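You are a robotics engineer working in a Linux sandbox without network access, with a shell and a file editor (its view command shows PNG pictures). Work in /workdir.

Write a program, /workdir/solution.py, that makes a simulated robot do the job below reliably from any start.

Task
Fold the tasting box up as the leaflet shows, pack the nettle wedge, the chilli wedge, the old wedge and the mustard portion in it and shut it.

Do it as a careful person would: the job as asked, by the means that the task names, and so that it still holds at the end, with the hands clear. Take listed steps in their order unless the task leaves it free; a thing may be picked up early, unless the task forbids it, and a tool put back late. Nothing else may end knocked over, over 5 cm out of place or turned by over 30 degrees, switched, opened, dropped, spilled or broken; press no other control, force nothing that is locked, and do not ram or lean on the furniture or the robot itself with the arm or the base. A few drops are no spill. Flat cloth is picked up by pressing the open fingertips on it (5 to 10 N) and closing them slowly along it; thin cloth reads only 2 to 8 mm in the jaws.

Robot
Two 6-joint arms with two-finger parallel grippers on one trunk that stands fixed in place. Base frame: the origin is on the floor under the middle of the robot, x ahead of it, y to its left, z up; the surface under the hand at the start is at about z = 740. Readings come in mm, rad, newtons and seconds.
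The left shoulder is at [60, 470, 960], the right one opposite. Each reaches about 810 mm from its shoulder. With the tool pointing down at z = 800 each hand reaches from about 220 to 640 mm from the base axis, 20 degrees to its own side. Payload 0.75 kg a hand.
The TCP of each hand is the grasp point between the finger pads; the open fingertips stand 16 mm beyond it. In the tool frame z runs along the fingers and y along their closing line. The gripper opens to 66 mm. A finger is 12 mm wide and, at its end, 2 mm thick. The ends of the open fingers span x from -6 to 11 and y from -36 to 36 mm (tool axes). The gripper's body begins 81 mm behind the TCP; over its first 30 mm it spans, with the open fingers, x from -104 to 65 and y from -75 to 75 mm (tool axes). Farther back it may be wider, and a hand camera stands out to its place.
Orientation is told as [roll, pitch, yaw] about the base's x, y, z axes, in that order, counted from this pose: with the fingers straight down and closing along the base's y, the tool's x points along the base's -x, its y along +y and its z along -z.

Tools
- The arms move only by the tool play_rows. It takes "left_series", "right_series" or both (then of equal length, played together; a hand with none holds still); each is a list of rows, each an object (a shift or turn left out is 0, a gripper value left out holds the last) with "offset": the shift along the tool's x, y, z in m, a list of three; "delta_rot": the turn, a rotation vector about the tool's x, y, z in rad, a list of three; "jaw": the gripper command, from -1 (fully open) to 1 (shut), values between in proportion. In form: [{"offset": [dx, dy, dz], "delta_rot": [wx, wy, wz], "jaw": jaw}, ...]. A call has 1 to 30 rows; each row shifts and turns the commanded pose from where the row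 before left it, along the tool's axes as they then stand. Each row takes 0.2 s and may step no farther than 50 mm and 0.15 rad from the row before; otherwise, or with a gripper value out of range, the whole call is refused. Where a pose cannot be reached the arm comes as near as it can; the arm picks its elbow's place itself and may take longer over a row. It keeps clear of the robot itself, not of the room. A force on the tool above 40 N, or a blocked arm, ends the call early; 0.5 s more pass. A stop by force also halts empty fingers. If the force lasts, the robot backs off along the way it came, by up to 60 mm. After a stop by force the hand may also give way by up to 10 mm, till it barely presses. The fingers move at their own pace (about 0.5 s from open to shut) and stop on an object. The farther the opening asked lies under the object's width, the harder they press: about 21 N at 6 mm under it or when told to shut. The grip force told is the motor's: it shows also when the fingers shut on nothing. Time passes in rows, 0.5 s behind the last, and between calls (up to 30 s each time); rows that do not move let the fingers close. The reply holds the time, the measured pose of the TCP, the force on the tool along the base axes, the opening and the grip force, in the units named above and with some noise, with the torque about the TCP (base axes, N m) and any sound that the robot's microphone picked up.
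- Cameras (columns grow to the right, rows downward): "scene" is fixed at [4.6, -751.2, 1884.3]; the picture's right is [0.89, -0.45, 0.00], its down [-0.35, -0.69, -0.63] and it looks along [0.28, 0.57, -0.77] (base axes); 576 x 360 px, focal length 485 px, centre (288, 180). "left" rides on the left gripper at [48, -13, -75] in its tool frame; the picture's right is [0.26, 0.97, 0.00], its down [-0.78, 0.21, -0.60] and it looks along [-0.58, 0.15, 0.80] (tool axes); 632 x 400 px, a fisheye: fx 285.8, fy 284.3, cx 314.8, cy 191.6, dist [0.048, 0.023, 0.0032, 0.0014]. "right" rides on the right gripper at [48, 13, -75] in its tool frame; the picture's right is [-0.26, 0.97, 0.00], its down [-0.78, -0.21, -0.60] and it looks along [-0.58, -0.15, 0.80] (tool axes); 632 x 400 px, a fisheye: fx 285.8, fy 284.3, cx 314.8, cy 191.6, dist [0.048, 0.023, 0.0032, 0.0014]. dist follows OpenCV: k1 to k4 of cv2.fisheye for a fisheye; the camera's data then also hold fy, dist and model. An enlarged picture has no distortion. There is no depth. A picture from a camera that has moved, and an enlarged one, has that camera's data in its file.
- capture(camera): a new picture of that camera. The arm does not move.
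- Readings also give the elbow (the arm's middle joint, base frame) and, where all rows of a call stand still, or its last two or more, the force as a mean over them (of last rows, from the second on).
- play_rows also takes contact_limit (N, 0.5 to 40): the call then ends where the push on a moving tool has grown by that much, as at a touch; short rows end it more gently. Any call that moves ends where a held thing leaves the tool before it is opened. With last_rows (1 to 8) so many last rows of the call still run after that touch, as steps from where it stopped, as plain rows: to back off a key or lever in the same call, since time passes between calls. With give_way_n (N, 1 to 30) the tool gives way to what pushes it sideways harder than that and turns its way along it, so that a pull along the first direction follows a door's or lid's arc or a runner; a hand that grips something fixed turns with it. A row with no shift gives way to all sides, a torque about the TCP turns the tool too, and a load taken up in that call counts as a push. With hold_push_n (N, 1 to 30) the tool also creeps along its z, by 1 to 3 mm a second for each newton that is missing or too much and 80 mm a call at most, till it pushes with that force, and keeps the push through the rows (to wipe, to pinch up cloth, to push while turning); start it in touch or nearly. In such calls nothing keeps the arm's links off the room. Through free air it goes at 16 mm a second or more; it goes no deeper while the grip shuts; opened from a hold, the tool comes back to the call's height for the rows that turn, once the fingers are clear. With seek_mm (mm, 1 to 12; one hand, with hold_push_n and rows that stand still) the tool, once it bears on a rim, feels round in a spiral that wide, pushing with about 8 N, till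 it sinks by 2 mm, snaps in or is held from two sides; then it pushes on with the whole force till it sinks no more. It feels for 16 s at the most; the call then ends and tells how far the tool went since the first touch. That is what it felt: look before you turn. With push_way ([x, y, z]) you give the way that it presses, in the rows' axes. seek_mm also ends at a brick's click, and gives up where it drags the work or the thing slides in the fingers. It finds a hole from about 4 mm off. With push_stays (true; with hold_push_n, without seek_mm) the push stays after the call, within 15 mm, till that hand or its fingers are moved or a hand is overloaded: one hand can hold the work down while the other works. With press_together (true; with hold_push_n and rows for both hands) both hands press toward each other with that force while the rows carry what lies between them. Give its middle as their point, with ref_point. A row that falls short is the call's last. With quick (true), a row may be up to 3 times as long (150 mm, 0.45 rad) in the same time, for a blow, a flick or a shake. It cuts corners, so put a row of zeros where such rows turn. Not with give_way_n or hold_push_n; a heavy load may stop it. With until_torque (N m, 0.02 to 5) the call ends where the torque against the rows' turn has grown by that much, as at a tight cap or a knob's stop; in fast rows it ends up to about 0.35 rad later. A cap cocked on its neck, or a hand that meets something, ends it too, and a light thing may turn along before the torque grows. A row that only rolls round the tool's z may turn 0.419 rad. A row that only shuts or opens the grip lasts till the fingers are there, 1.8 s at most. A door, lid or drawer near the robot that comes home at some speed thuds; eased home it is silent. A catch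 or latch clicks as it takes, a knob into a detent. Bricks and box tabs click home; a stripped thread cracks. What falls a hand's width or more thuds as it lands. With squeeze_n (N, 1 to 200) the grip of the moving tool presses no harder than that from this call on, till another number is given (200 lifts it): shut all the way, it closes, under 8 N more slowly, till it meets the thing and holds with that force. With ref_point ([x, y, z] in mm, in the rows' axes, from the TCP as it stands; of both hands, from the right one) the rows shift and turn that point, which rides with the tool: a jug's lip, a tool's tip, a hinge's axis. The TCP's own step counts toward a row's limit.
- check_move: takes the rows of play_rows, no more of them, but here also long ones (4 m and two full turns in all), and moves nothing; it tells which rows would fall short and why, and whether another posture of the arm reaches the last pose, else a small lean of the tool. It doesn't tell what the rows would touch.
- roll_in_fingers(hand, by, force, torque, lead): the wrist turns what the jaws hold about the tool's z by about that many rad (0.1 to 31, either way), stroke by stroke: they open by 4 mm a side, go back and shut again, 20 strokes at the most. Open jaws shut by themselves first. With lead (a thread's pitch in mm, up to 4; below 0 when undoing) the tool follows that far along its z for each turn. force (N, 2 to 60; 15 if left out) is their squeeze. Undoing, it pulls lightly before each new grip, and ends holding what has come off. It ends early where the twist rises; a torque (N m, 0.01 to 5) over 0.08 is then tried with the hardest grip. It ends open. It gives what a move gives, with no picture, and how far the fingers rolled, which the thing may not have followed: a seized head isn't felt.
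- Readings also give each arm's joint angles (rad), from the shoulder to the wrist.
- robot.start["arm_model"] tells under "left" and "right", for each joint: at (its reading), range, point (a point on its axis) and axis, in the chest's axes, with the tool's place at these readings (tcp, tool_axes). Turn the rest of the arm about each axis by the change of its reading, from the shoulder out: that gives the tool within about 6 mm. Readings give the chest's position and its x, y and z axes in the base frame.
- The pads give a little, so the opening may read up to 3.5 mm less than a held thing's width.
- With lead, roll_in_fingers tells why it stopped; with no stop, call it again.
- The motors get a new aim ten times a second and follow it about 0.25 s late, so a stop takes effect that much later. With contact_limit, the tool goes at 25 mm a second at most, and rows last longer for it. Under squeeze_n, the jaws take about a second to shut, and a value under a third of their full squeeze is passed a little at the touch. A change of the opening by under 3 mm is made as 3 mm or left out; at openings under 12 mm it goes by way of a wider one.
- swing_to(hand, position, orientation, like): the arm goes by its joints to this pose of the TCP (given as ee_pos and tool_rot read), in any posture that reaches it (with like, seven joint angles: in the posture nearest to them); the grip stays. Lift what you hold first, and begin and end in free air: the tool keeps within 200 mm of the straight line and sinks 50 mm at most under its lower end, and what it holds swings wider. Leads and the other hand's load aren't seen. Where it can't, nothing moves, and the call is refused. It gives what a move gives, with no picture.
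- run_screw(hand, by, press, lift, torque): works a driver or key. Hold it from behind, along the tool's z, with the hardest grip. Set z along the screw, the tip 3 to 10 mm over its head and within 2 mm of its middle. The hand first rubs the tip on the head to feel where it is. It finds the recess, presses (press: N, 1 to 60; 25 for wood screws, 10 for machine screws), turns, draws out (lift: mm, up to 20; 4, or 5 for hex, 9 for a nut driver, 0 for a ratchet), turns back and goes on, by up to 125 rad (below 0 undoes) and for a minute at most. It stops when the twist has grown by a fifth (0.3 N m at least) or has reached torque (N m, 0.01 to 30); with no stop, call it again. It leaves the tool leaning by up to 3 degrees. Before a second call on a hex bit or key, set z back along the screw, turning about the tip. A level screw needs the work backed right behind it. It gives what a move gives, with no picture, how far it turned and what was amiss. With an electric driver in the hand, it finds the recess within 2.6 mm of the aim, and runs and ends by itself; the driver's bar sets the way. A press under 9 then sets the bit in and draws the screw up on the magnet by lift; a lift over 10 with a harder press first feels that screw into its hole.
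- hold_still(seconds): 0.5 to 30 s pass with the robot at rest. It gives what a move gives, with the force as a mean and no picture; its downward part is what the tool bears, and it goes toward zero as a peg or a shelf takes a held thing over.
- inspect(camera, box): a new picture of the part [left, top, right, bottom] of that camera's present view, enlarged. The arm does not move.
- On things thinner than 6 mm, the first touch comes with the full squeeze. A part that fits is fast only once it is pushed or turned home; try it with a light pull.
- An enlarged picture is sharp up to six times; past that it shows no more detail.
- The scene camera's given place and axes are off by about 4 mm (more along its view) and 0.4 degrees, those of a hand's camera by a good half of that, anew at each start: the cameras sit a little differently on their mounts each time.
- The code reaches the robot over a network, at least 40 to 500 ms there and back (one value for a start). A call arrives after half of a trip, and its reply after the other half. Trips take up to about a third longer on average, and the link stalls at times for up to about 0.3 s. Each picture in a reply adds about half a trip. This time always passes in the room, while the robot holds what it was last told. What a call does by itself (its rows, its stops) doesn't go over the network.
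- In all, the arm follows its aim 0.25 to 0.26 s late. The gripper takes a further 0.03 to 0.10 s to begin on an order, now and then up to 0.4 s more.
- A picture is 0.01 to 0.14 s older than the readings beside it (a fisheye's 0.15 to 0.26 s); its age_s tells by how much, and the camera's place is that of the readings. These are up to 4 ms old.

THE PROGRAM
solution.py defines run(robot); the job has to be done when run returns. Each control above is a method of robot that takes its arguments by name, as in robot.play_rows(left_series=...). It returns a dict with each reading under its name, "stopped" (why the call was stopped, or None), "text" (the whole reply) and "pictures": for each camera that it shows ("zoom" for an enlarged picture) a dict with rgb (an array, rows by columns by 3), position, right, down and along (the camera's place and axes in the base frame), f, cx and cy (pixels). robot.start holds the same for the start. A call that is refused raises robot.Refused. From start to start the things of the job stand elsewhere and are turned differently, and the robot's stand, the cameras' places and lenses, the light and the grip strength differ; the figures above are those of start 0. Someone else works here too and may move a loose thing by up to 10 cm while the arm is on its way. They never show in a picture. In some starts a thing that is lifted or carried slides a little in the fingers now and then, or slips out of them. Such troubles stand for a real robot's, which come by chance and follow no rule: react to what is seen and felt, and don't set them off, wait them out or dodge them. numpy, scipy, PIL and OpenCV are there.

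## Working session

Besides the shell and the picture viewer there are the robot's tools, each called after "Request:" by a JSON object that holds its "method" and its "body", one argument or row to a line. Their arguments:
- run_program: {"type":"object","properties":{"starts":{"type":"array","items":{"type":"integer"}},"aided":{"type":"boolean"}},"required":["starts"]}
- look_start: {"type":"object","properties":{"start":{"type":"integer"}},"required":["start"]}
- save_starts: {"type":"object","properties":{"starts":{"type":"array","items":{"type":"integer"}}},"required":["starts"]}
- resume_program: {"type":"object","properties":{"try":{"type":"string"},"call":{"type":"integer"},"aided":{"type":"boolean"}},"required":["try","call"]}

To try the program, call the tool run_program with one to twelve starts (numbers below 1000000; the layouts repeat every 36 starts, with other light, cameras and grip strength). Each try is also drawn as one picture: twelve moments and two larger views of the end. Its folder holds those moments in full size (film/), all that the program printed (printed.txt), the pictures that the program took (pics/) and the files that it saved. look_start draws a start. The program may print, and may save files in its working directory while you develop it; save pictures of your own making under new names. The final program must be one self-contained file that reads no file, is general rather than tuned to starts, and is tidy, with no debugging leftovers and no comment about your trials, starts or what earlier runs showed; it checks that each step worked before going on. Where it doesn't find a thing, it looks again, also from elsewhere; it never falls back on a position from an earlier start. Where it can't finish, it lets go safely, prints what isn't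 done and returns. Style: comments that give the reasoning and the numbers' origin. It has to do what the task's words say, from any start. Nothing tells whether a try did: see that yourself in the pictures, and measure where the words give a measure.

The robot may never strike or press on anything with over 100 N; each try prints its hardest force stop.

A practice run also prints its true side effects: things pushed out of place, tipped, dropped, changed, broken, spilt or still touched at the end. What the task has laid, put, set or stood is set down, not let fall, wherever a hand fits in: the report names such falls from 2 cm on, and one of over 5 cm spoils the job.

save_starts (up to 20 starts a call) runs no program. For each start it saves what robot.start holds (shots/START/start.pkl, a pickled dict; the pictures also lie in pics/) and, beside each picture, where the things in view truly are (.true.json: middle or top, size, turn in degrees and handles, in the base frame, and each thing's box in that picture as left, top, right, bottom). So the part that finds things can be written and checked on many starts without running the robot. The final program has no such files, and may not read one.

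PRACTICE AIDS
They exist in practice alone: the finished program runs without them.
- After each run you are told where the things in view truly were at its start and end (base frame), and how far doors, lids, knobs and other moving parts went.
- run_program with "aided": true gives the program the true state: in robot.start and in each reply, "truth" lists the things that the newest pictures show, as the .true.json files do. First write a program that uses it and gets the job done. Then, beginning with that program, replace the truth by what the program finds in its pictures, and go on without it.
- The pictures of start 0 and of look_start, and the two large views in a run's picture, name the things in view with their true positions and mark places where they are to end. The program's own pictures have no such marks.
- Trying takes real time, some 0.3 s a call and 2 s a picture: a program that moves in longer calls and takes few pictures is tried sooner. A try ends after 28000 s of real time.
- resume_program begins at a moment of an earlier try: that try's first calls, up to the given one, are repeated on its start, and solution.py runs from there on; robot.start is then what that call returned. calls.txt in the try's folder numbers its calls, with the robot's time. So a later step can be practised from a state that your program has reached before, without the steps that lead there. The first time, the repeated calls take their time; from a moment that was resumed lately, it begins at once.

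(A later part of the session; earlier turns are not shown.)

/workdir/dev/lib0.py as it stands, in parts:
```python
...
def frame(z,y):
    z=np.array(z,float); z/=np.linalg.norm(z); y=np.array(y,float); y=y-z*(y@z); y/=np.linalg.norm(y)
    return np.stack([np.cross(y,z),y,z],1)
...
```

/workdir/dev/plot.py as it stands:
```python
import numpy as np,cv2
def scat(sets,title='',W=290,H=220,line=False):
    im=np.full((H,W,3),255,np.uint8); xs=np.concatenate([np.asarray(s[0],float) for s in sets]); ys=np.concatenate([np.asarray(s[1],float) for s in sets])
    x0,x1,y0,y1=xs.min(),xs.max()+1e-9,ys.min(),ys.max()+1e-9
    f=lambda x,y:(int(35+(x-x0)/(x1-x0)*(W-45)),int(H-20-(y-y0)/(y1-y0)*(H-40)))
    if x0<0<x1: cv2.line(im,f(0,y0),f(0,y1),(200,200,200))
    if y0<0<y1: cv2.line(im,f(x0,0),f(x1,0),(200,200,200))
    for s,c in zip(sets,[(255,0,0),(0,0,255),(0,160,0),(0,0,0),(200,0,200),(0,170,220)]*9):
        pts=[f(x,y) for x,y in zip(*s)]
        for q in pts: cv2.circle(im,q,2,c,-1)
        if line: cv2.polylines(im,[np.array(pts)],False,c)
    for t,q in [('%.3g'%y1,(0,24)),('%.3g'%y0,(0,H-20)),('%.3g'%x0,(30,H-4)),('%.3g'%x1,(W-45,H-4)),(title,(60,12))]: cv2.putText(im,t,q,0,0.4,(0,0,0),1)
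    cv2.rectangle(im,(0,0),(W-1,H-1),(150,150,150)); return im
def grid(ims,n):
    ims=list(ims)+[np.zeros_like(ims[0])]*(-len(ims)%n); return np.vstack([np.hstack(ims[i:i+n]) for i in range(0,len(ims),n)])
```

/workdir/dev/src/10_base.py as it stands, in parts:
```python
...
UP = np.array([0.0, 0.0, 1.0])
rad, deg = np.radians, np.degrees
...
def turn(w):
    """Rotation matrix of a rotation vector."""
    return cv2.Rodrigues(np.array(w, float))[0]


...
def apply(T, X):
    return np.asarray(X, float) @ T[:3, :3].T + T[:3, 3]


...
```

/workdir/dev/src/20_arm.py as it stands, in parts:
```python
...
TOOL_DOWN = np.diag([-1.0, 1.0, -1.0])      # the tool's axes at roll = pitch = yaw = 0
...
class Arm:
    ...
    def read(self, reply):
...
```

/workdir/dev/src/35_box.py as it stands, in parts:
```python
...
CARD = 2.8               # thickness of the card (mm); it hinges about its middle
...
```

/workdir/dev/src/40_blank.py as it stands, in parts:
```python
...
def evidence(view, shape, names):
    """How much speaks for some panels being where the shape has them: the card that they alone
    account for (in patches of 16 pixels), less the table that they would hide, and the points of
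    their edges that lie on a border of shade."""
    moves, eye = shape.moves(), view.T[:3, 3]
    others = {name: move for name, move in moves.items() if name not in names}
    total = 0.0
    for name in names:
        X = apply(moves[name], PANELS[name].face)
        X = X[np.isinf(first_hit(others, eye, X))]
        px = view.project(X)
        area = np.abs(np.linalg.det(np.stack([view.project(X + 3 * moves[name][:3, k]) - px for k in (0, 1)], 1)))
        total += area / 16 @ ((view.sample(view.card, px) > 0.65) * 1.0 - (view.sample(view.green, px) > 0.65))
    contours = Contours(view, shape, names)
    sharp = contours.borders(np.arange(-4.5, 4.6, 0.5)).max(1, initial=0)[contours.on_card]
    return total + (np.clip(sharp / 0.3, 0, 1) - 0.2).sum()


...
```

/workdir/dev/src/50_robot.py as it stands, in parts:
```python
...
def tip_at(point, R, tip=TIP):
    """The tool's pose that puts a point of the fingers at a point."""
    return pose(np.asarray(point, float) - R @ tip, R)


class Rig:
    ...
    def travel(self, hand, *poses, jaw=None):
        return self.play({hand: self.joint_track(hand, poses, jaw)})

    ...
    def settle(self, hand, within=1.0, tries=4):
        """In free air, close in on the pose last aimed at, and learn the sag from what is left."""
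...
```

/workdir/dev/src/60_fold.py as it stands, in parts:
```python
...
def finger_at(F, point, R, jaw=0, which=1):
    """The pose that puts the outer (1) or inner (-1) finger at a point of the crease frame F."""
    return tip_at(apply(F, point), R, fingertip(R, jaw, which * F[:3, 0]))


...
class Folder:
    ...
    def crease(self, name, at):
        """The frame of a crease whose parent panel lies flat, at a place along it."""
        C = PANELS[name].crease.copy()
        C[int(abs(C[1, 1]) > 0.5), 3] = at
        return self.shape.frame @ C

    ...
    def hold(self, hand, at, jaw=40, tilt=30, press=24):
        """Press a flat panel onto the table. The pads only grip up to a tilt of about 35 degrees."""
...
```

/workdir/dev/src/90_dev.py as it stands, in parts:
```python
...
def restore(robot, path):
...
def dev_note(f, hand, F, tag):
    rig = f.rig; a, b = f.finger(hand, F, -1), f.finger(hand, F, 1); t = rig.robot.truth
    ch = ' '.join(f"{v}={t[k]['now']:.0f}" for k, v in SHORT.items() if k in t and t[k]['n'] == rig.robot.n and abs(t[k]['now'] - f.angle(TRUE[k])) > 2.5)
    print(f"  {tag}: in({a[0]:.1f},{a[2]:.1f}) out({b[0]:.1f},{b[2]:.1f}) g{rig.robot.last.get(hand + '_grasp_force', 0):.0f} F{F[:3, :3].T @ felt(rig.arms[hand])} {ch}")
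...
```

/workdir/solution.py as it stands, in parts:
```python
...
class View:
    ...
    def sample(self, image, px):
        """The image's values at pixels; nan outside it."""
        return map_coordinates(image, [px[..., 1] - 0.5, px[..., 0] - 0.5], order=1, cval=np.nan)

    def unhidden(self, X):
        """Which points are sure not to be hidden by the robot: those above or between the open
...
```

```bash
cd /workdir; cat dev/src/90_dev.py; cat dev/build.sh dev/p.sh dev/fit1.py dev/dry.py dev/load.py
```

```text
# ======================= DEV ONLY =======================
import pickle, json, os
np.set_printoptions(precision=1, suppress=True, linewidth=220)
class Tap:
    def __init__(s, robot): s._r = robot; s.n = 0; s.last = robot.start; s.start = robot.start; s.Refused = robot.Refused; s.truth = {}; s.log = []; s.verbose = False
    def __getattr__(s, name):
        f = getattr(s._r, name)
        def call(**k):
            s.n += 1
            r = f(**k)
            if 'left_ee_pos' in r: s.last = r
            for t in r.get('truth') or []: s.truth[t['name'].replace('tasting box ', '')] = dict(t, n=s.n)
            snd = [l for l in r['text'].split('\n') if 'sound' in l.lower() or 'heard' in l.lower() or 'click' in l.lower()]
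            if snd or r['stopped']: print('   call', s.n, name, snd, r['stopped'])
            if 'out of reach' in r['text']: print('   call', s.n, [l for l in r['text'].split('\n') if 'truth' not in l and 'joint' not in l][:12], {a: b for a, b in k.items()} if s.verbose else '')
            return r
        return call
def checkpoint(obj, name, **extra):
    rig = getattr(obj, 'rig', obj); tap = rig.robot; rig.robot = None
    import sys, types; m = types.ModuleType(__name__); m.__dict__.update(globals()); sys.modules[__name__] = m
    pickle.dump((obj, tap.n, extra), open(f'ck_{name}.pkl', 'wb')); rig.robot = tap
    print(f'CHECKPOINT {name} call {tap.n}')
def restore(robot, path):
    class U(pickle.Unpickler):
        def find_class(s, m, n): return globals()[n] if n in globals() and 'numpy' not in m else super().find_class(m, n)
    obj, n, extra = U(open(path, 'rb')).load(); rig = getattr(obj, 'rig', obj); rig.robot = Tap(robot); rig.robot.n = n; rig.mute = False
    for a in rig.arms.values():
        if not hasattr(a, 'strain'): a.strain = np.zeros(6)
        if not hasattr(a, 'bias'): a.bias = np.zeros(6)
        if not hasattr(a, 'push'): a.push = np.zeros(3)
    return obj, extra
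SHORT = {'right side': 'nS', 'left side': 'fS', 'right front ear': 'nFE', 'left front ear': 'fFE', 'right back ear': 'nBE', 'left back ear': 'fBE', 'front wall': 'FW', 'wall top': 'WT', 'inner wall': 'IW', 'back wall': 'BW', 'lid': 'LID', 'right lid wing': 'nW', 'left lid wing': 'fW', 'lid flap': 'FL'}
def tr(rig):
    t = rig.robot.truth; b = t.get('tasting box')
    return (f"box {b['centre']} {(b['yaw'])%360-180:.0f} t{b['tilt']} " if b else '') + ' '.join(f"{v}={t[k]['now']:.0f}" + ('' if t[k]['n'] == rig.robot.n else '?') for k, v in SHORT.items() if k in t and abs(t[k]['now']) > 0.5)
def snap(rig, name, B, lo=(-170, -200, 0), hi=(170, 230, 130)):
    pts = apply(B, [(a, b, c) for a in (lo[0], hi[0]) for b in (lo[1], hi[1]) for c in (lo[2], hi[2])])
    v = rig.overview(pts); im = np.clip(v.rgb[..., ::-1], 0, 255).astype('u1').copy()
    cv2.putText(im, name, (4, 16), 0, 0.55, (0, 255, 255), 1); cv2.imwrite(f'snap_{rig.robot.n:04d}.png', im)
    return v
def st(rig, hand, B, tag=''):
    a = rig.arms[hand]; Bi = inverse(B)
    print(tag, hand[0], 'aim', apply(Bi, apply(a.tool(a.aim), TIP)), 'tip', apply(Bi, a.tip()), 'w', a.width, 'F', B[:3, :3].T @ a.force, tr(rig))
TRUE = {'right side': 'near side', 'left side': 'far side', 'right front ear': 'near front ear', 'left front ear': 'far front ear', 'right back ear': 'near back ear', 'left back ear': 'far back ear', 'front wall': 'front', 'wall top': 'top', 'inner wall': 'inner', 'back wall': 'back', 'lid': 'lid', 'right lid wing': 'near wing', 'left lid wing': 'far wing', 'lid flap': 'flap'}
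def true_angles(rig):
    t = rig.robot.truth; return {v: t[k]['now'] for k, v in TRUE.items() if k in t}
def hand_boxes(jaw):
    b = [('rail', (-22, -75, -98), (22, 75, -73)), ('mount', (-118, -25, -138), (-25, 25, -95)), ('cam', (20, -30, -97), (65, 30, -70)), ('wrist', (-35, -40, -230), (35, 40, -98))]
    for s in (1, -1):
        for z0, z1 in ((8, 16), (-2, 8), (-15, -2), (-30, -15), (-45, -30), (-73, -45)):
            f = min(1, (16 - (0.6 * z0 + 0.4 * z1)) / 73); y = sorted((s * jaw / 2, s * (jaw / 2 + 2 + 25 * f)))
            b.append(('finger' if z1 > -40 else 'fbase', (-4 - 26 * f, y[0], z0), (10 + 20 * f, y[1], z1)))
    return [n for n, _, _ in b], np.array([l for _, l, _ in b], float), np.array([h for _, _, h in b], float)
_G = np.array([(a, b, c) for a in np.linspace(0, 1, 5) for b in np.linspace(0, 1, 5) for c in np.linspace(0, 1, 5) if sum(x in (0, 1) for x in (a, b, c)) >= 2])
def hand_points(jaw):
    n, lo, hi = hand_boxes(jaw); return np.repeat(n, len(_G)), (lo[:, None] + (hi - lo)[:, None] * _G).reshape(-1, 3)
def to_hand(T, jaw, P):
    n, lo, hi = hand_boxes(jaw); Q = apply(inverse(T), P)[:, None]; d = np.maximum(lo - Q, Q - hi)
    return n, np.linalg.norm(np.maximum(d, 0), axis=2) + np.minimum(d.max(2), 0)
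def panel_points(B, angles):
    M = folded(angles); names, P = [], []
    for k, p in PANELS.items():
        c = p.corners + UP * 1.4
        if abs((M[k][2, 2]) - 1) < 1e-3 and abs(M[k][2, 3]) < 1: continue
        e = np.vstack([np.linspace(a, b, int(np.linalg.norm(b - a) / 6) + 2) for a, b in zip(c, np.roll(c, -1, 0))])
        e = np.vstack([e] + [c.mean(0) + (e[::2] - c.mean(0)) * f for f in (0.75, 0.5, 0.25)])
        P.append(apply(B @ M[k], e)); names += [k] * len(e)
    return np.array(names), (np.vstack(P) if P else np.zeros((0, 3)))
def clearances(rig, state, B=None, angles=None):
    """state: hand -> (q, jaw, push)"""
    out = {}; T = {h: rig.arms[h].tool(state[h][0]) for h in HANDS}
    def put_(k, d): out[k] = min(out.get(k, 999), d)
    for h, o in (HANDS, HANDS[::-1]):
        n, P = hand_points(state[h][1]); P = apply(T[h], P)
        m, d = to_hand(T[o], state[o][1], P); i, j = np.unravel_index(d.argmin(), d.shape); put_(f'{h[0]}.{n[i]}-{o[0]}.{m[j]}', d.min())
        body = n != 'finger'; i = P[body, 2].argmin(); put_(f'{h[0]}.{n[body][i]}-table', P[body, 2].min() - TABLE)
        a = rig.arms[h]; C = apply(a.nominal(state[h][0] + sum(a.loads(state[h][0], state[h][2]))), hand_points(state[h][1])[1])
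        put_(f'{h[0]}-platform', np.maximum(C[:, 0] - 180, C[:, 2] - 840).min())
        d = (590 + 0.577 * (P[:, 2] - TABLE) - P[:, 0]) * 0.866 + 999 * (np.abs(P[:, 1]) > 340); put_(f'{h[0]}.{n[d.argmin()]}-leaflet', d.min())
        q = state[h][0]; m = deg(np.minimum(q - Q_MIN, Q_MAX - q)); put_(f'{h[0]}-q{m.argmin() + 1}', m.min()); put_(f'{h[0]}-singular', abs(deg(q[4])))
        put_(f'{h[0]}-reach', 606 - np.linalg.norm(a.links(state[h][0])[1] - a.shoulder))
        if angles:
            pn, PP = panel_points(B, angles)
            if len(PP):
                m, d = to_hand(T[h], state[h][1], PP); d = d[:, [k != 'finger' for k in m]]; m = [k for k in m if k != 'finger']
                i, j = np.unravel_index(d.argmin(), d.shape); put_(f'{h[0]}.{m[j]}-{pn[i]}', d.min())
    return out
WORST = {}
_play = Rig.play
def _checked(self, tracks, **options):
    if getattr(self, 'watch', True) and isinstance(self.robot, Tap):
        worst = {}; st_ = {h: (a.aim, a.width if a.jaw is None else a.jaw, a.push) for h, a in self.arms.items()}
        B = truthB(self) if 'tasting box' in self.robot.truth else None; ang = true_angles(self) if B is not None else None
        if B is None: B, ang = getattr(self, 'devB', None), getattr(self, 'devang', None)
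        for i in range(max(len(t) for t in tracks.values())):
            for h, t in tracks.items():
                s = t[min(i, len(t) - 1)]; st_[h] = (s[0], st_[h][1] if s[1] is None else s[1], s[2] if len(s) > 2 and s[2] is not None else np.zeros(3))
            for k, d in clearances(self, st_, B, ang).items(): worst[k] = min(worst.get(k, 999), d)
        for k, d in worst.items(): WORST[k] = min(WORST.get(k, 999), d)
        bad = {k: round(d) for k, d in worst.items() if d < (3 if 'finger' in k else 4 if '-q' in k or 'sing' in k else 10)}
        if bad and not getattr(self, 'mute', False) and bad != getattr(self, 'lastbad', None): print('   !! call', self.robot.n + 1, bad)
        self.lastbad = bad
    return _play(self, tracks, **options)
Rig.play = _checked
def shot(rig, hand, name=''):
    im = rig.robot.capture(camera=hand)['pictures'][hand]['rgb'][..., ::-1].copy()
    cv2.putText(im, name, (4, 16), 0, 0.55, (0, 255, 255), 1); cv2.imwrite(f'snap_{rig.robot.n:04d}.png', im)
import traceback, sys
def guarded(f):
    def g(robot):
        try: f(robot)
        except Exception as e: print('EXC', repr(e), [(x.name, x.lineno) for x in traceback.extract_tb(sys.exc_info()[2])][1:])
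    return g
def quiet(f):
    """prints go to log.txt, so that the tool's reply stays short"""
    def g(robot):
        out = sys.stdout; sys.stdout = open('log.txt', 'w', buffering=1)
        try: guarded(f)(robot)
        finally: sys.stdout = out
        print(open('log.txt').read()[-200:].split('\n', 1)[-1])
    return g
log = print
def short(k): return {v: SHORT[t] for t, v in TRUE.items()}.get(k, k)
def dev_seen(f, views, shape, ranges):
    rig = f.rig; t = true_angles(rig); n = rig.robot.n
    print(f'SEE {n} {shape.values([])} n{shape.support}', ' '.join(f"{short(k)}={a:.0f}" + (f"({t[k]:.0f})" if k in t else '') for k, a in shape.angles.items() if k not in f.fixed), tr(rig)[:32] if t else '')
    pickle.dump(dict(views=[(v.lens, v.T, cv2.imencode('.png', np.clip(v.raw, 0, 255).astype('u1'))[1]) for v in views], before=(f.shape.place, f.shape.angles), after=(shape.place, shape.angles), ranges=ranges, fixed=list(f.fixed), truth=t), open(f'see_{n:04d}.pkl', 'wb'))
def dev_note(f, hand, F, tag):
    rig = f.rig; a, b = f.finger(hand, F, -1), f.finger(hand, F, 1); t = rig.robot.truth
    ch = ' '.join(f"{v}={t[k]['now']:.0f}" for k, v in SHORT.items() if k in t and t[k]['n'] == rig.robot.n and abs(t[k]['now'] - f.angle(TRUE[k])) > 2.5)
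    print(f"  {tag}: in({a[0]:.1f},{a[2]:.1f}) out({b[0]:.1f},{b[2]:.1f}) g{rig.robot.last.get(hand + '_grasp_force', 0):.0f} F{F[:3, :3].T @ felt(rig.arms[hand])} {ch}")
def felt(a):
    J = np.stack([a.loads(a.q, d)[1] for d in np.eye(3)], 1)
    w = STIFFNESS / STIFFNESS.max()
    return np.linalg.lstsq(J * w[:, None] ** 0.5, (a.aim + a.strain - a.q) * w ** 0.5, rcond=None)[0]
_vinit = View.__init__
def _vi(self, picture, T, mount=None): _vinit(self, picture, T, mount); self.raw = picture['rgb']
View.__init__ = _vi
def truthB(rig):
    b = rig.robot.truth['tasting box']; return flat(b['centre'][0], b['centre'][1], rad(b['yaw'] - 180))
#!/bin/bash
cd /workdir; cat dev/src/*.py $1 > solution.py; echo 'run = quiet(run)' >> solution.py; python3 -m py_compile solution.py
#!/bin/bash
# condensed printed.txt of the last run
d=$(ls -d /workdir/runs/* | tail -1); sed -E 's/box \[([0-9]+)\.0, ([-0-9]+)\.0, ([0-9]+)\.0\]/@\1,\2,\3/; s/ +/ /g; s/\[ /[/g' $d/log.txt | sed -E "${1:-s/x/x/}" | cut -c1-230
exec(open('/workdir/dev/load.py').read())
exec(open('/workdir/dev/plot.py').read())
import time
_st = pickle.load(open('/workdir/shots/33/start.pkl', 'rb')); MOUNTS = [Arm(h, _st).mount for h in HANDS]
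def draw(v, shape, k=2):
    im = cv2.resize(v.rgb[..., ::-1].astype('u1'), None, fx=k, fy=k); c = Contours(v, shape)
    for p in c.px: cv2.circle(im, tuple(int(x) for x in p * k), 1, (255, 255, 0), -1)
    c.match(3)
    for p, o in zip(c.px, c.on_card): cv2.circle(im, tuple(int(x) for x in p * k), 2, (255, 0, 255) if o else (0, 0, 255), -1)
    return cv2.resize(im, (700, 443), interpolation=cv2.INTER_AREA)
def load_see(p):
    D = pickle.load(open(p, 'rb')); D['vs'] = [View(dict(l, rgb=cv2.imdecode(im, 1)), T, m) for (l, T, im), m in zip(D['views'], MOUNTS)]; return D
def refit(p):
    D = load_see(p); t0 = time.time(); s = fit_shape(D['vs'], Shape(*D['before']), D['ranges'], D['fixed']); t = D['truth']
    print(p[-22:], s.values([]), f'n{s.support}', ' '.join(f"{short(k)}={a:.0f}" + (f"({t[k]:.0f})" if k in t else '') + (f"~{s.doubt[k]:.1f}" if s.doubt.get(k, 0) > 1 else '') for k, a in s.angles.items() if k not in D['fixed']), round(time.time() - t0, 1)); return D, s
if __name__ == '__main__':
    ims = []
    for p in sys.argv[1:]:
        D, s = refit(p); ims += [draw(v, s) for v in D['vs']]
    cv2.imwrite('/workdir/dev/v.png', grid(ims[-4:], 2))
"""python3 dev/dry.py dev/exp/eN.py : runs the experiment's motions without the robot"""
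import sys
exec(open('/workdir/dev/load.py').read())
LIM = {}
def _dry(self, tracks, **o):
    for h, t in tracks.items():
        a = self.arms[h]
        for s in t:
            r = a.row(*s)
            if np.linalg.norm(r['offset']) > 0.05 or np.linalg.norm(r['delta_rot']) > 0.15: print('ROW TOO LONG', h, np.round(r['offset'], 3), np.round(r['delta_rot'], 3))
            lo, hi = LIM.get(h, (s[0], s[0])); LIM[h] = (np.minimum(lo, s[0]), np.maximum(hi, s[0]))
        a.q = a.aim; a.width = a.width if a.jaw is None else max(a.jaw, 50 if a.jaw == 0 and getattr(self, 'wide0', 1) else 0)
    self.robot.n += 1; self.time = getattr(self, 'time', 0) + 0.7 + 0.2 * max(map(len, tracks.values()))
    return {'text': '', 'stopped': None}
_play = _dry
Rig.note = lambda s, r: r
Tap.hold_still = lambda s, **k: {}
dev_note = snap = shot = checkpoint = lambda *a, **k: None
AFTER = []
def _see(self, **ranges):
    self.withdraw()
    for k, (lo, hi) in ranges.items():
        k = k.replace('_', ' '); self.shape.angles[k] = -20 if 'ear' in k and lo < -30 and hi < 50 else 18 if hi < 60 else 88
    self.rig.devB, self.rig.devang = self.shape.frame, self.shape.angles
Folder.see = _see
def fresh(place=(400, 60, 0), angles={}):
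    rig = Rig.__new__(Rig); st_ = pickle.load(open('/workdir/shots/33/start.pkl', 'rb')); _R.start = st_; Rig.__init__(rig, Tap(_R))
    for h in HANDS: a = rig.arms[h]; a.q = a.solve(rig.rest_pose(h)); a.restart(a.nominal(a.q), a.q)
    f = Folder(rig, Shape(place, angles)); rig.devB, rig.devang = f.shape.frame, f.shape.angles; return f
_solve = Arm.solve
def solve(self, T, near=None):
    q = _solve(self, T, near)
    if q is None:
        q2 = self.joints_for(T, near); print('   no solution', self.name, np.round(T[:3, 3]), None if q2 is None else np.round(deg(q2)))
    return q
Arm.solve = solve
exec(open(sys.argv[1]).read())
try:
    if len(sys.argv) > 2: exec(sys.argv[2])
    else: run(_R)
finally:
    for h, (lo, hi) in LIM.items(): print(h, np.round(deg(lo)), np.round(deg(hi)))
import glob, pickle, sys
for f in sorted(glob.glob('/workdir/dev/src/*.py')): exec(open(f).read())
class _R:
    start = {}; Refused = Exception
def load_ck(path):
    return restore(_R, path)
```

```bash
cd /workdir; grep -A14 'CHECKPOINT ears' runs/062_start12/log.txt | cut -c1-220; grep -A8 'CHECKPOINT ears' runs/062_start14/log.txt | cut -c1-220; grep -n -A28 'def edge_lift' dev/old/80_tmp.py; python3 dev/fit1.py runs/062_start3/see_0223.pkl runs/062_start34/see_0209.pkl
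```

```text
CHECKPOINT ears call 255
  edge: in(44.5,5.5) out(110.3,0.5) g0 F[-7.2 -1.  -4.2] fFE=86 nBE=83
  top: in(7.8,68.1) out(72.9,78.6) g0 F[-1.  -2.  -2.6] fFE=86 nBE=83
SEE 272 [398.3  53.7   1.1] n472 fS=91(89) fFE=93(86) fBE=85(86) nS=90(90) nFE=81(83) nBE=88(83) FW=-1(0) box [404.0, 53.0, 742.0] 1 t0 nS
  edge: in(43.8,5.9) out(109.6,1.2) g0 F[-7.2 -1.8 -5.4] fFE=86 nBE=83
  top: in(6.8,68.8) out(72.0,79.3) g0 F[-0.7 -2.3 -3.4] fFE=86 nBE=83
SEE 288 [397.9  52.9   1. ] n477 fS=91(89) fFE=88(86) fBE=84(86) nS=90(90) nFE=81(83) nBE=88(83) FW=-1(0) box [404.0, 53.0, 742.0] 1 t0 nS
  edge: in(44.5,5.4) out(110.3,0.6) g0 F[-7.4 -1.5 -4.6] nBE=82
  top: in(6.6,68.3) out(71.8,78.8) g0 F[-0.2 -1.5 -2.3] nBE=82
SEE 305 [398.2  52.4   1. ] n481 fS=91(89) fFE=88(86) fBE=84(86) nS=90(90) nFE=81(83) nBE=88(82) FW=-0(0) box [404.0, 52.0, 742.0] 1 t0 nS
CHECKPOINT edge call 305
  up: in(-11.6,104.6) out(37.9,65.7) g0 F[ 0.8 -0.  -0.5] nBE=82
  over: in(-51.3,39.7) out(3.7,29.9) g0 F[0.8 0.4 0.7] nBE=82
  down: in(-26.7,5.7) out(5.1,6.2) g0 F[ 0.3  0.2 -4.8] nBE=82
  pinch: in(-2.4,9.0) out(-2.4,9.0) g25 F[0.8 0.9 0.9] nBE=82
CHECKPOINT ears call 286
  edge: in(43.7,5.1) out(109.5,-0.0) g0 F[-6.6 -0.9 -3.2] fFE=85
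  top: in(6.7,68.3) out(71.9,78.7) g0 F[-1.1 -2.8 -3.3] fFE=85
SEE 303 [408.4  58.9  -0.4] n466 fS=91(90) fFE=93(85) fBE=85(85) nS=88(89) nFE=84(84) nBE=84(81) FW=0(0) box [406.0, 61.0, 742.0] 0 t0 nS
  edge: in(44.1,5.8) out(109.9,0.8) g0 F[-7.5 -2.  -5.4] fFE=85 nBE=81
  top: in(7.3,67.1) out(72.5,77.6) g0 F[-0.5 -1.4 -1.3] fFE=85 nBE=81
SEE 321 [408.5  58.1  -0.4] n486 fS=91(90) fFE=93(85) fBE=84(85) nS=89(89) nFE=84(84) nBE=82(81) FW=0(0) box [406.0, 60.0, 742.0] 0 t0 nS
  edge: in(44.1,4.8) out(110.0,0.1) g0 F[-7.4 -2.3 -4.5] fFE=85
  top: in(8.1,66.8) out(73.2,77.6) g0 F[-2.3 -4.6 -3.2] fFE=85
126:def edge_lift(rig, hand, F, length, top=45, push=6, roll=0, lean=4, follow=0.3, fine=True, jaw=66, tilt=(0, 0)):
127-    out = F[:3, 0]
128-    def at(a, off=0, f=0, down=0, up=0):
129-        c, s = np.cos(rad(a)), np.sin(rad(a))
130-        R = turn(F[:3, 1] * rad(lean - follow * a)) @ hand_axes(tilt, roll)
131-        T = put(F, ((length + off) * c + 1.4 * s, 0, 1.4 - 1.4 * c + (length + off) * s + up), R, jaw, 1)
132-        return (T, jaw, -f * (out * c + UP * s) - down * UP)
133-    show = lambda t: showf(rig, hand, F, t) if fine else None
134-    rig.travel(hand, at(0, 6, up=70)[0], jaw=jaw); rig.go(hand, at(0, 6, up=10), step=20); rig.settle(hand, 0.8)
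135-    rig.go(hand, at(0, 5, up=1), at(0, 4, 0, 3), at(0, 0, 2, 3), at(0, 0, push + 2, 3), at(0, 0, push + 2, 3), step=5); show('push')
136-    for a in range(9, top + 1, 9):
137-        rig.go(hand, at(a - 4.5, 0, push), at(a, 0, push), step=6); show(f'a{a}')
138-    rig.go(hand, at(top - 10, 0, push / 2), at(top - 20, 8), step=12); showf(rig, hand, F, 'free')
139-def hold2(rig, hand, B, at, jaw, tilt, mount, press, high=90):
140-    P = apply(B, (*at, 0)); d = unit((rig.arms[hand].shoulder - P) * (1, 1, 0)); F = crease(P, np.cross(d, UP)); R = held(F, 0, tilt, d, mount)
141-    p = lambda z: put(F, (0, 0, z), R)
142-    rig.travel(hand, p(high), jaw=jaw); rig.go(hand, p(14), step=20); rig.settle(hand, 1.0)
143-    rig.go(hand, p(4.3), *[(p(CARD), jaw, -press * UP)] * 2, step=5)
62_start3/see_0223.pkl [403.9  61.    2.1] n348 fS=91(89) fFE=-22(-22) fBE=-22(-22) nS=48(90)~3.5 nFE=2(-22)~1.6 nBE=-2(-22)~1.7 1.5
2_start34/see_0209.pkl [390.8  57.9  -0.5] n350 fS=91(90) fFE=-30(-32) fBE=-33(-32) nS=51(91)~3.0 nFE=-3(-29)~1.7 nBE=-2(-29)~1.7 1.5
```

View /workdir/dev/v.png

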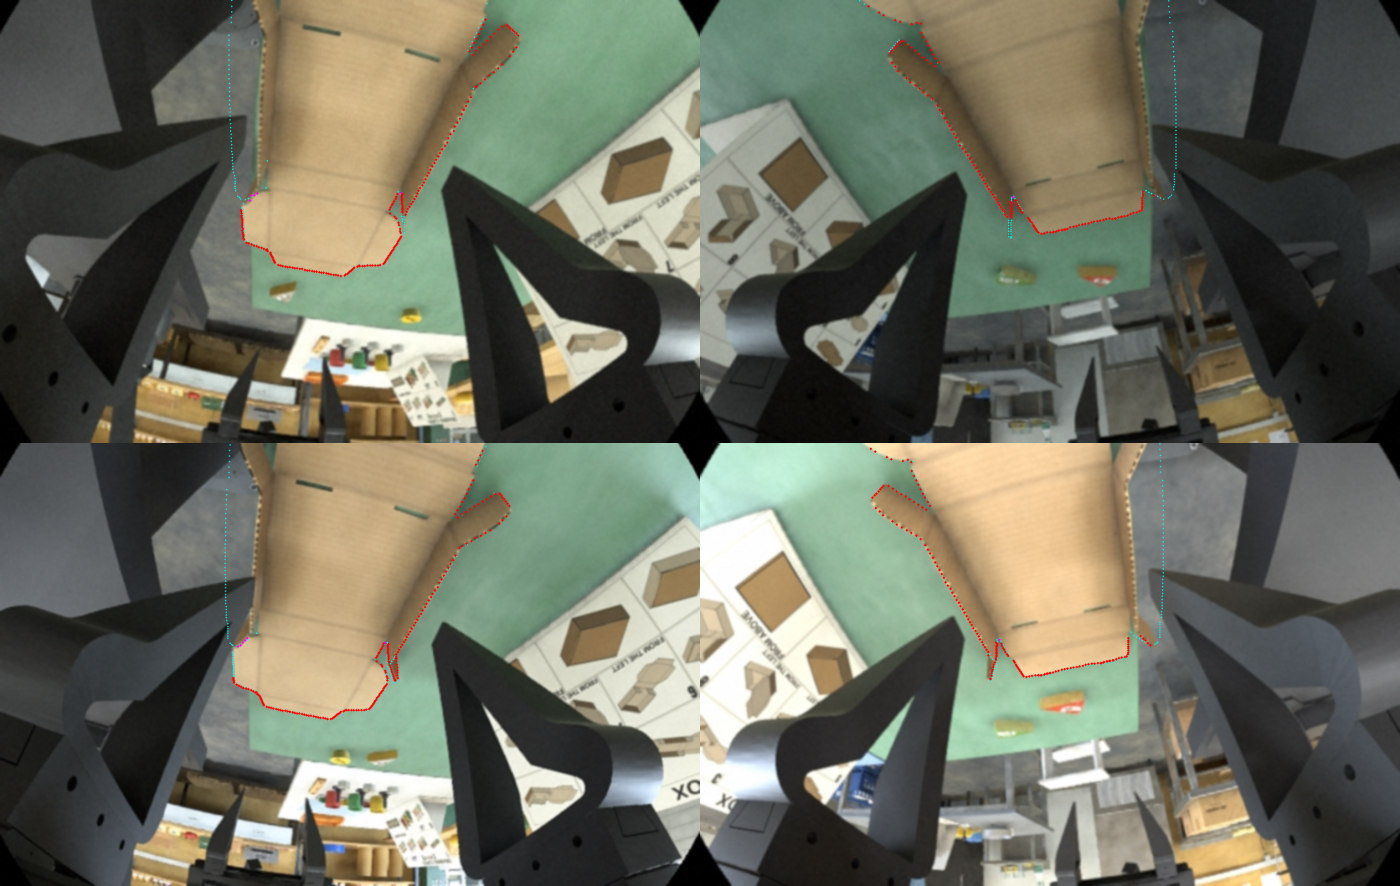

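```bash
cd /workdir; python3 - <<'E'
import re
p='dev/src/40_blank.py'; s=open(p).read()
s=s.replace("""        total += area / 16 @ ((view.sample(view.card, px) > 0.65) * 1.0 - (view.sample(view.green, px) > 0.65))
""","""        card = view.sample(view.card, px)
        bare = (view.sample(view.green, px) > 0.65) | (view.unhidden(X) & (card < 0.4))
        total += area / 16 @ ((card > 0.65) * 1.0 - bare)
""").replace("less the table that they would hide","less the background that they would hide")
open(p,'w').write(s)
E
python3 dev/fit1.py runs/062_start3/see_02[0-5]*.pkl runs/062_start34/see_02*.pkl  | cut -c1-200; grep -l edge_lift dev/exp/*.py; grep -h edge_lift dev/exp/*.py | cut -c1-200; ls runs | tail -22 | tr '\n' ' '; head -30 runs/048*/printed.txt runs/048*/log.txt 2>/dev/null | cut -c1-220
```

```text
62_start3/see_0223.pkl [404.   61.3   2. ] n450 fS=91(89) fFE=-22(-22) fBE=-22(-22) nS=89(90) nFE=-22(-22) nBE=-22(-22) 1.5
62_start3/see_0243.pkl [404.1  61.    1.9] n413 fS=82(81) fFE=-23(-22) fBE=89(87) nS=80(81) nFE=1(-22)~3.5 nBE=85(84) 1.8
2_start34/see_0209.pkl [390.9  57.9  -0.5] n434 fS=91(90) fFE=-30(-32) fBE=-33(-32) nS=91(91) nFE=-32(-29) nBE=-28(-29) 1.5
2_start34/see_0230.pkl [390.9  56.9  -0.4] n412 fS=83(81) fFE=-30(-32) fBE=84(84) nS=84(84) nFE=2(-29)~3.9 nBE=85(84)~1.3 1.8
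050_start33 051_start33 052_start33 053_start33 054_start33 055_start33 056_start10 056_start13 056_start14 056_start8 057_start13 058_start13 059_start13 060_start33 061_start10 061_start14 061_start34 061_start8 062_start12 062_start14 062_start3 062_start34 ==> runs/048_start33/printed.txt <==


==> runs/048_start33/log.txt <==
push in [46.4 -1.3  5.4] out [112.3   0.5   0.7] w 66.0 g 1.2 felt [-8.1 -0.7 -4.3] box [420.0, 51.0, 741.0] -1 t0 nS=91 fS=92 nFE=81 fFE=83 nBE=81 fBE=88 WT=1
a9 in [45.2  0.2 17.5] out [111.2   0.9  16.5] w 66.0 g 0.9 felt [-5.2  0.6  1.2] box [420.0, 51.0, 741.0] -1 t0 nS=91 fS=92 nFE=81 fFE=83 nBE=81 fBE=88 FW=5 WT=4 IW=3
a18 in [40.5  0.5 31.7] out [106.4   1.2  33.8] w 66.0 g 1.6 felt [-4.5  0.6  0.4] box [420.0, 51.0, 741.0] -1 t0 nS=91 fS=91 nFE=81 fFE=83 nBE=81 fBE=88 FW=10 WT=8 IW=7
a27 in [34.2  0.1 43.7] out [100.    0.8  48.6] w 66.0 g 1.5 felt [-3.7  1.4  1.6] box [420.0, 51.0, 741.0] -1 t0 nS=90 fS=90 nFE=81 fFE=83 nBE=81 fBE=88 FW=16 WT=11 IW=10
a36 in [23.9  0.6 58.4] out [89.4  1.  66.3] w 66.0 g 1.0 felt [-3.5  0.1 -2.7] box [420.0, 51.0, 741.0] -1 t0 nS=88 fS=90 nFE=82 fFE=84 nBE=81 fBE=88 FW=27 WT=11 IW=10
a45 in [13.3  0.6 68. ] out [78.4  1.5 78.6] w 66.0 g 1.0 felt [-2.7  0.6 -2.1] box [420.0, 51.0, 741.0] -1 t0 nS=88 fS=89 nFE=82 fFE=84 nBE=81 fBE=88 FW=36 WT=11 IW=10
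free in [44.4 -1.6 47.6] out [109.7  -0.2  52. ] w 65.5 g 0.0 felt [ 0.3  0.7 -0.2] box [420.0, 51.0, 741.0] -1 t0 nS=88 fS=89 nFE=81 fFE=83 nBE=81 fBE=88 FW=12
CHECKPOINT edge call 318
scoop in [203.3   0.3   5.4] out [203.3   0.3   5.4] w 0.0 g 25.4 felt [-6.  -2.8 -1.3] box [420.0, 51.0, 741.0] -1 t0 nS=88 fS=89 nFE=81 fFE=83 nBE=81 fBE=88 FW=11
lift in [198.9  -0.9  22.8] out [198.9  -0.9  22.8] w 0.0 g 25.3 felt [-7.3 -2.9 -1.3] box [420.0, 51.0, 741.0] -1 t0 nS=88 fS=89 nFE=81 fFE=83 nBE=81 fBE=88 FW=19 WT=2 IW=2
lift in [185.6  -2.   46.2] out [194.7  -1.9  39.1] w 11.5 g 0.0 felt [-6.8 -2.6 -3.1] box [421.0, 50.0, 741.0] -1 t0 nS=88 fS=89 nFE=81 fFE=83 nBE=81 fBE=88 FW=28 WT=8 IW=7
lift in [167.1  -2.8  64.8] out [190.1  -2.6  46.8] w 29.2 g 0.0 felt [-4.  -0.1 -1.6] box [421.0, 50.0, 741.0] -1 t0 nS=87 fS=88 nFE=82 fFE=84 nBE=81 fBE=88 FW=38 WT=12 IW=11
lift in [144.7  -3.6  78.3] out [180.4  -3.5  50.7] w 45.1 g 0.0 felt [-2.   1.3 -0.7] box [421.0, 50.0, 741.0] -1 t0 nS=85 fS=87 nFE=84 fFE=85 nBE=81 fBE=88 FW=53 WT=11 IW=10
lift in [123.4  -3.7  86.7] out [170.5  -3.2  49.8] w 59.8 g 0.1 felt [-1.6  1.3 -0.2] box [421.0, 50.0, 741.0] -1 t0 nS=85 fS=87 nFE=87 fFE=88 nBE=81 fBE=88 FW=70 WT=7 IW=6
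lift in [95.5 -2.2 89.3] out [142.7  -1.8  52.3] w 60.0 g 0.0 felt [-0.6  0.9  0.3] box [421.0, 50.0, 741.0] -1 t0 nS=85 fS=87 nFE=90 fFE=90 nBE=81 fBE=88 FW=89 WT=6 IW=6
over in [83.2 -4.1 86.3] out [132.1  -3.6  52.1] w 59.6 g 0.0 felt [-4.1 -0.  -1.2] box [421.0, 50.0, 741.0] -1 t0 nS=85 fS=87 nFE=91 fFE=90 nBE=81 fBE=88 FW=90 WT=16 IW=12
over in [73.2 -4.3 79.8] out [122.1  -4.   45.7] w 59.6 g 0.1 felt [-5.3 -0.7 -2. ] box [421.0, 50.0, 741.0] -1 t0 nS=85 fS=87 nFE=92 fFE=91 nBE=81 fBE=88 FW=91 WT=36 IW=12
over in [61.5 -5.9 70.8] out [107.6  -5.3  43.9] w 53.4 g 0.0 felt [-3.   0.8 -2.6] box [421.0, 50.0, 741.0] -1 t0 nS=86 fS=87 nFE=94 fFE=94 nBE=81 fBE=88 FW=91 WT=57 IW=12
over in [56.6 -5.6 58.6] out [101.1  -5.1  39.9] w 48.3 g 0.0 felt [-2.2  1.  -3.4] box [421.0, 50.0, 741.0] -1 t0 nS=87 fS=88 nFE=96 fFE=93 nBE=81 fBE=88 FW=91 WT=76 IW=12
over in [55.5 -5.2 46.6] out [98.9 -4.8 33.7] w 45.3 g 0.0 felt [ 0.2  2.2 -2.7] box [421.0, 50.0, 741.0] -1 t0 nS=90 fS=89 nFE=93 fFE=93 nBE=81 fBE=88 FW=91 WT=91 IW=13
over in [60.4 -3.7 38.3] out [99.  -3.4 30.7] w 39.3 g 0.7 felt [-0.6  0.8 -6.2] box [421.0, 50.0, 741.0] -1 t0 nS=90 fS=90 nFE=92 fFE=92 nBE=81 fBE=88 FW=90 WT=98 IW=20
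   call 337 play_rows [] stopped in row 2 (left hand): the held thing left the tool; the commanded pose is now the measured one
EXC Trouble('a move was stopped: stopped in row 2 (left hand): the held thing left the tool; the commanded pose is now the measured one') [('run', 967), ('front', 818), ('run_', 810), ('go', 601), ('_checked', 944), ('pl
```

```bash
cd /workdir; cat > dev/exp/e34.py <<'E'
def trial(f, push, lean, step, u=0, length=110.5, jaw=66, counter=True, down=3):
    hand = 'left'; rig, F = f.rig, f.crease('front', u)
    def at(angle, clear=0, force=0, down=0, up=0):
        c, s = np.cos(rad(angle)), np.sin(rad(angle))
        R = turn(F[:3, 1] * rad(lean)) @ f.shape.frame[:3, :3] @ TOOL_DOWN
        point = ((length + clear) * c + CARD / 2 * s, 0, CARD / 2 * (1 - c) + (length + clear) * s + up)
        return finger_at(F, point, R, jaw), jaw, -force * (F[:3, 0] * c + UP * s) - down * UP
    go = f.work if counter else lambda *g, step=5: rig.go(hand, *g, step=step)
    print('TRIAL', push, lean, step, u, jaw, counter, down)
    rig.go(hand, at(0, 12, up=25), at(0, 8, up=10), step=20); rig.settle(hand, 0.8)
    go(at(0, 8, up=1), at(0, 6, 0, down), at(0, 0, 2, down), *[at(0, 0, push, down)] * 2)
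    dev_note(f, hand, F, 'edge')
    go(at(4.5, 0, push), at(9, 0, push), step=step)
    dev_note(f, hand, F, 'a9')
    go(at(5, 0, 2), at(5, 12))
def run(robot):
    f, ex = restore(robot, '/workdir/runs/062_start12/ck_ears.pkl'); rig = f.rig; rig.mute = True
    f.hold('right', (0, -35), jaw=50, tilt=22, press=24)
    rig.travel('left', tip_at(apply(f.shape.frame, (0, 190, 100)), TOOL_DOWN), jaw=66)
    for a in ((8, 4, 6), (8, 4, 6, 0, 110.5, 66, False), (12, 4, 6), (8, 12, 6), (12, 12, 6), (8, 20, 6), (12, 20, 6), (8, 4, 2), (8, 12, 2), (8, 12, 12), (8, 12, 6, 50, 113), (8, 12, 6, 0, 110.5, 30), (8, 12, 6, 0, 110.5, 66, True, 8), (8, 28, 6, 0, 110.5, 30)):
        trial(f, *a)
E
dev/build.sh dev/exp/e34.py
```

```text
(no output)
```

Request:
{"method": "resume_program", "body": {
  "try": "062_start12",
  "call": 255,
  "aided": true
}}

```text
start 12: the program ran to its end; ended at 607 s after 93 calls; force stops 0; side effects: wj box is still touched; picture: runs/063_start12/film.png
truly, at the start (base frame, mm): tasting box middle [476.0, 30.0, 741.0], turned -176.0 degrees; nettle wedge middle [631.0, 374.0, 752.0], turned 144.0 degrees; tasting box inside top [476.0, 28.0, 743.0], turned -176.0 degrees; chilli wedge middle [477.0, 384.0, 752.0], turned 13.0 degrees; old wedge middle [637.0, -422.0, 752.0], turned 125.0 degrees; mustard portion middle [459.0, -405.0, 752.0], turned -174.0 degrees; tasting box right front ear middle [349.0, 143.0, 741.0], turned to -0.0 degrees (shut 90.0, open 0.0); tasting box wall top middle [464.0, 182.0, 741.0], turned to -0.0 degrees (shut 90.0, open 0.0); tasting box right back ear middle [367.0, -101.0, 741.0], turned to 0.0 degrees (shut 90.0, open 0.0); tasting box inner wall middle [462.0, 212.0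, 741.0], turned to -0.0 degrees (shut 90.0, open 0.0); tasting box front wall middle [466.0, 153.0, 741.0], turned to -0.0 degrees (shut 90.0, open 0.0); tasting box right lid wing middle [386.0, -222.0, 741.0], turned to 0.0 degrees (shut 90.0, open 0.0); tasting box right side middle [358.0, 21.0, 741.0], turned to 0.0 degrees (shut 90.0, open 0.0); tasting box back wall middle [485.0, -93.0, 741.0], turned to -0.0 degrees (shut 90.0, open 0.0); tasting box lid middle [494.0, -211.0, 741.0], turned to 0.0 degrees (shut 90.0, open 0.0); tasting box left front ear middle [584.0, 161.0, 741.0], turned to -0.0 degrees (shut 90.0, open 0.0)
truly, at the end (base frame, mm): tasting box middle [404.0, 49.0, 741.0], turned -179.0 degrees; nettle wedge middle [631.0, 374.0, 752.0], turned 144.0 degrees; tasting box inside top [404.0, 47.0, 743.0], turned -179.0 degrees; chilli wedge middle [477.0, 384.0, 752.0], turned 13.0 degrees; old wedge middle [637.0, -422.0, 752.0], turned 125.0 degrees; mustard portion middle [459.0, -405.0, 752.0], turned -174.0 degrees; tasting box inner wall middle [400.0, 232.0, 743.0], turned to 1.0 degrees (shut 90.0, open 0.0); tasting box wall top middle [401.0, 202.0, 742.0], turned to 0.9 degrees (shut 90.0, open 0.0); tasting box right back ear middle [343.0, -49.0, 768.0], turned to 82.4 degrees (shut 90.0, open 0.0); tasting box left back ear middle [468.0, -45.0, 768.0], turned to 85.5 degrees (shut 90.0, open 0.0); tasting box back wall middle [406.0, -74.0, 741.0], turned to 0.0 degrees (shut 90.0, open 0.0); tasting box right side middle [312.0, 47.0, 768.0], turned to 90.3 degrees (shut 90.0, open 0.0); tasting box front wall middle [402.0, 172.0, 742.0], turned to 0.3 degrees (shut 90.0, open 0.0); tasting box left side middle [496.0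, 51.0, 768.0], turned to 89.2 degrees (shut 90.0, open 0.0); tasting box left front ear middle [465.0, 146.0, 768.0], turned to 85.6 degrees (shut 90.0, open 0.0); tasting box right front ear middle [340.0, 145.0, 768.0], turned to 83.1 degrees (shut 90.0, open 0.0)
truly, parts that move: tasting box right front ear turns from 90 (shut) to 0 (open) degrees: -0 at the start, -45.3 to 155.5 on the way, 83.1 at the end; tasting box wall top turns from 90 (shut) to 0 (open) degrees: -0 at the start, -0 to 7 on the way, 0.9 at the end; tasting box right back ear turns from 90 (shut) to 0 (open) degrees: 0 at the start, -45.3 to 152.1 on the way, 82.4 at the end; tasting box inner wall turns from 90 (shut) to 0 (open) degrees: -0 at the start, -0 to 6.6 on the way, 1 at the end; tasting box front wall turns from 90 (shut) to 0 (open) degrees: -0 at the start, -0 to 5.7 on the way, 0.3 at the end; tasting box right lid wing turns from 90 (shut) to 0 (open) degrees: 0 at the start, 0 to 0 on the way, 0 at the end; tasting box right side turns from 90 (shut) to 0 (open) degrees: 0 at the start, 0 to 151 on the way, 90.3 at the end; tasting box back wall turns from 90 (shut) to 0 (open) degrees: -0 at the start, -0 to 0.1 on the way, 0 at the end
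TRIAL 8 28 6 0 30 True 3
  edge: in(79.2,16.6) out(106.6,1.7) g4 F[-7.9 -3.5 -8. ] fFE=86 nBE=82
  a9: in(78.4,30.4) out(105.4,15.9) g3 F[-4.7 -0.   1.4] fFE=86 nBE=82 FW=5 WT=3 IW=3
```

```bash
cd /workdir; dev/p.sh
```

```text
TRIAL 8 4 6 0 66 True 3
 edge: in(44.0,4.6) out(109.9,0.1) g0 F[-8. -0.9 -3.7] fFE=86 nBE=83
 a9: in(43.0,20.6) out(108.9,16.1) g0 F[-7.2 -0. 0.5] fFE=86 nBE=83 FW=5 WT=4 IW=3
TRIAL 8 4 6 0 66 False 3
 edge: in(43.4,5.4) out(109.2,0.6) g0 F[-8.7 -2.8 -6.2] fFE=86 nBE=82
 a9: in(41.8,20.8) out(107.6,16.2) g0 F[-7.1 -1.1 -0.4] fFE=86 nBE=82 FW=6 WT=4 IW=4
TRIAL 12 4 6 0 66 True 3
 edge: in(42.8,5.4) out(108.6,0.6) g0 F[-11.9 -1.7 -5. ] fFE=86 nBE=82
 a9: in(40.9,21.6) out(106.8,17.5) g0 F[-10.8 -1. -2. ] fFE=86 nBE=82 FW=4 WT=7 IW=7
TRIAL 8 12 6 0 66 True 3
 edge: in(43.6,15.7) out(108.1,1.6) g0 F[-8.8 -3.4 -8.1] fFE=86 nBE=82
 a9: in(42.4,29.4) out(107.0,15.9) g0 F[-6.2 -0.5 0.8] fFE=86 nBE=82 FW=5 WT=4 IW=4
TRIAL 12 12 6 0 66 True 3
 edge: in(43.0,15.0) out(107.5,1.2) g1 F[-10.9 -0.9 -4.5] fFE=86 nBE=82
 a9: in(41.6,29.8) out(106.2,16.5) g0 F[-9.1 0.7 1. ] fFE=86 nBE=82 FW=4 WT=6 IW=6
TRIAL 8 20 6 0 66 True 3
 edge: in(45.3,24.3) out(107.3,1.6) g0 F[-7.4 -1.8 -6. ] fFE=86 nBE=82
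 a9: in(44.2,39.1) out(106.2,16.6) g0 F[-5.4 0.3 0.8] fFE=86 nBE=82 FW=6 WT=4 IW=4
TRIAL 12 20 6 0 66 True 3
 edge: in(44.8,24.4) out(106.8,1.8) g0 F[-11.3 -2.2 -6.4] fFE=86 nBE=82
 a9: in(43.6,38.1) out(105.7,16.0) g0 F[-8.2 1.1 2.1] fFE=86 nBE=82 FW=4 WT=5 IW=5
TRIAL 8 4 2 0 66 True 3
 edge: in(41.3,5.6) out(107.1,1.0) g0 F[-7. -1.4 -4.7] fFE=86 nBE=82
 a9: in(40.0,19.8) out(105.9,15.8) g0 F[-4.9 0.7 2.7] fFE=86 nBE=82 FW=5 WT=4 IW=4
TRIAL 8 12 2 0 66 True 3
 edge: in(42.0,15.1) out(106.6,1.3) g0 F[-7.5 -3.2 -6.7] fFE=86 nBE=82
 a9: in(40.8,29.7) out(105.5,16.4) g0 F[-5.6 -1.1 0.3] fFE=86 nBE=82 FW=5 WT=4 IW=4
TRIAL 8 12 12 0 66 True 3
 edge: in(42.2,15.2) out(106.8,1.4) g0 F[-7.2 -2.2 -5.9] fFE=86 nBE=82
 a9: in(41.0,29.5) out(105.6,15.9) g0 F[-4.9 0.2 1.9] fFE=86 nBE=82 FW=5 WT=4 IW=3
TRIAL 8 12 6 50 66 True 3
 edge: in(44.9,15.5) out(109.4,1.5) g0 F[-7.6 -2. -5.8] fFE=86 nBE=82
 a9: in(43.4,30.2) out(108.0,16.7) g0 F[-4.6 2.2 2.5] fFE=86 nBE=82 FW=5 WT=4 IW=3
TRIAL 8 12 6 0 30 True 3
 edge: in(75.4,7.8) out(105.9,1.2) g4 F[-6.2 -2.4 -5.8] fFE=86 nBE=82
 a9: in(74.5,22.3) out(104.9,16.0) g3 F[-4.5 -0.4 1.5] fFE=86 nBE=82 FW=5 WT=4 IW=3
TRIAL 8 12 6 0 66 True 8
 edge: in(41.2,14.1) out(105.8,0.7) g0 F[-6.8 -3.3 -10.6] fFE=86 nBE=82
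 a9: in(40.3,29.5) out(104.9,16.3) g0 F[-5.6 -2. -0.2] fFE=86 nBE=82 FW=6 WT=4 IW=3
TRIAL 8 28 6 0 30 True 3
 edge: in(79.2,16.6) out(106.6,1.7) g4 F[-7.9 -3.5 -8. ] fFE=86 nBE=82
 a9: in(78.4,30.4) out(105.4,15.9) g3 F[-4.7 -0. 1.4] fFE=86 nBE=82 FW=5 WT=3 IW=3
```

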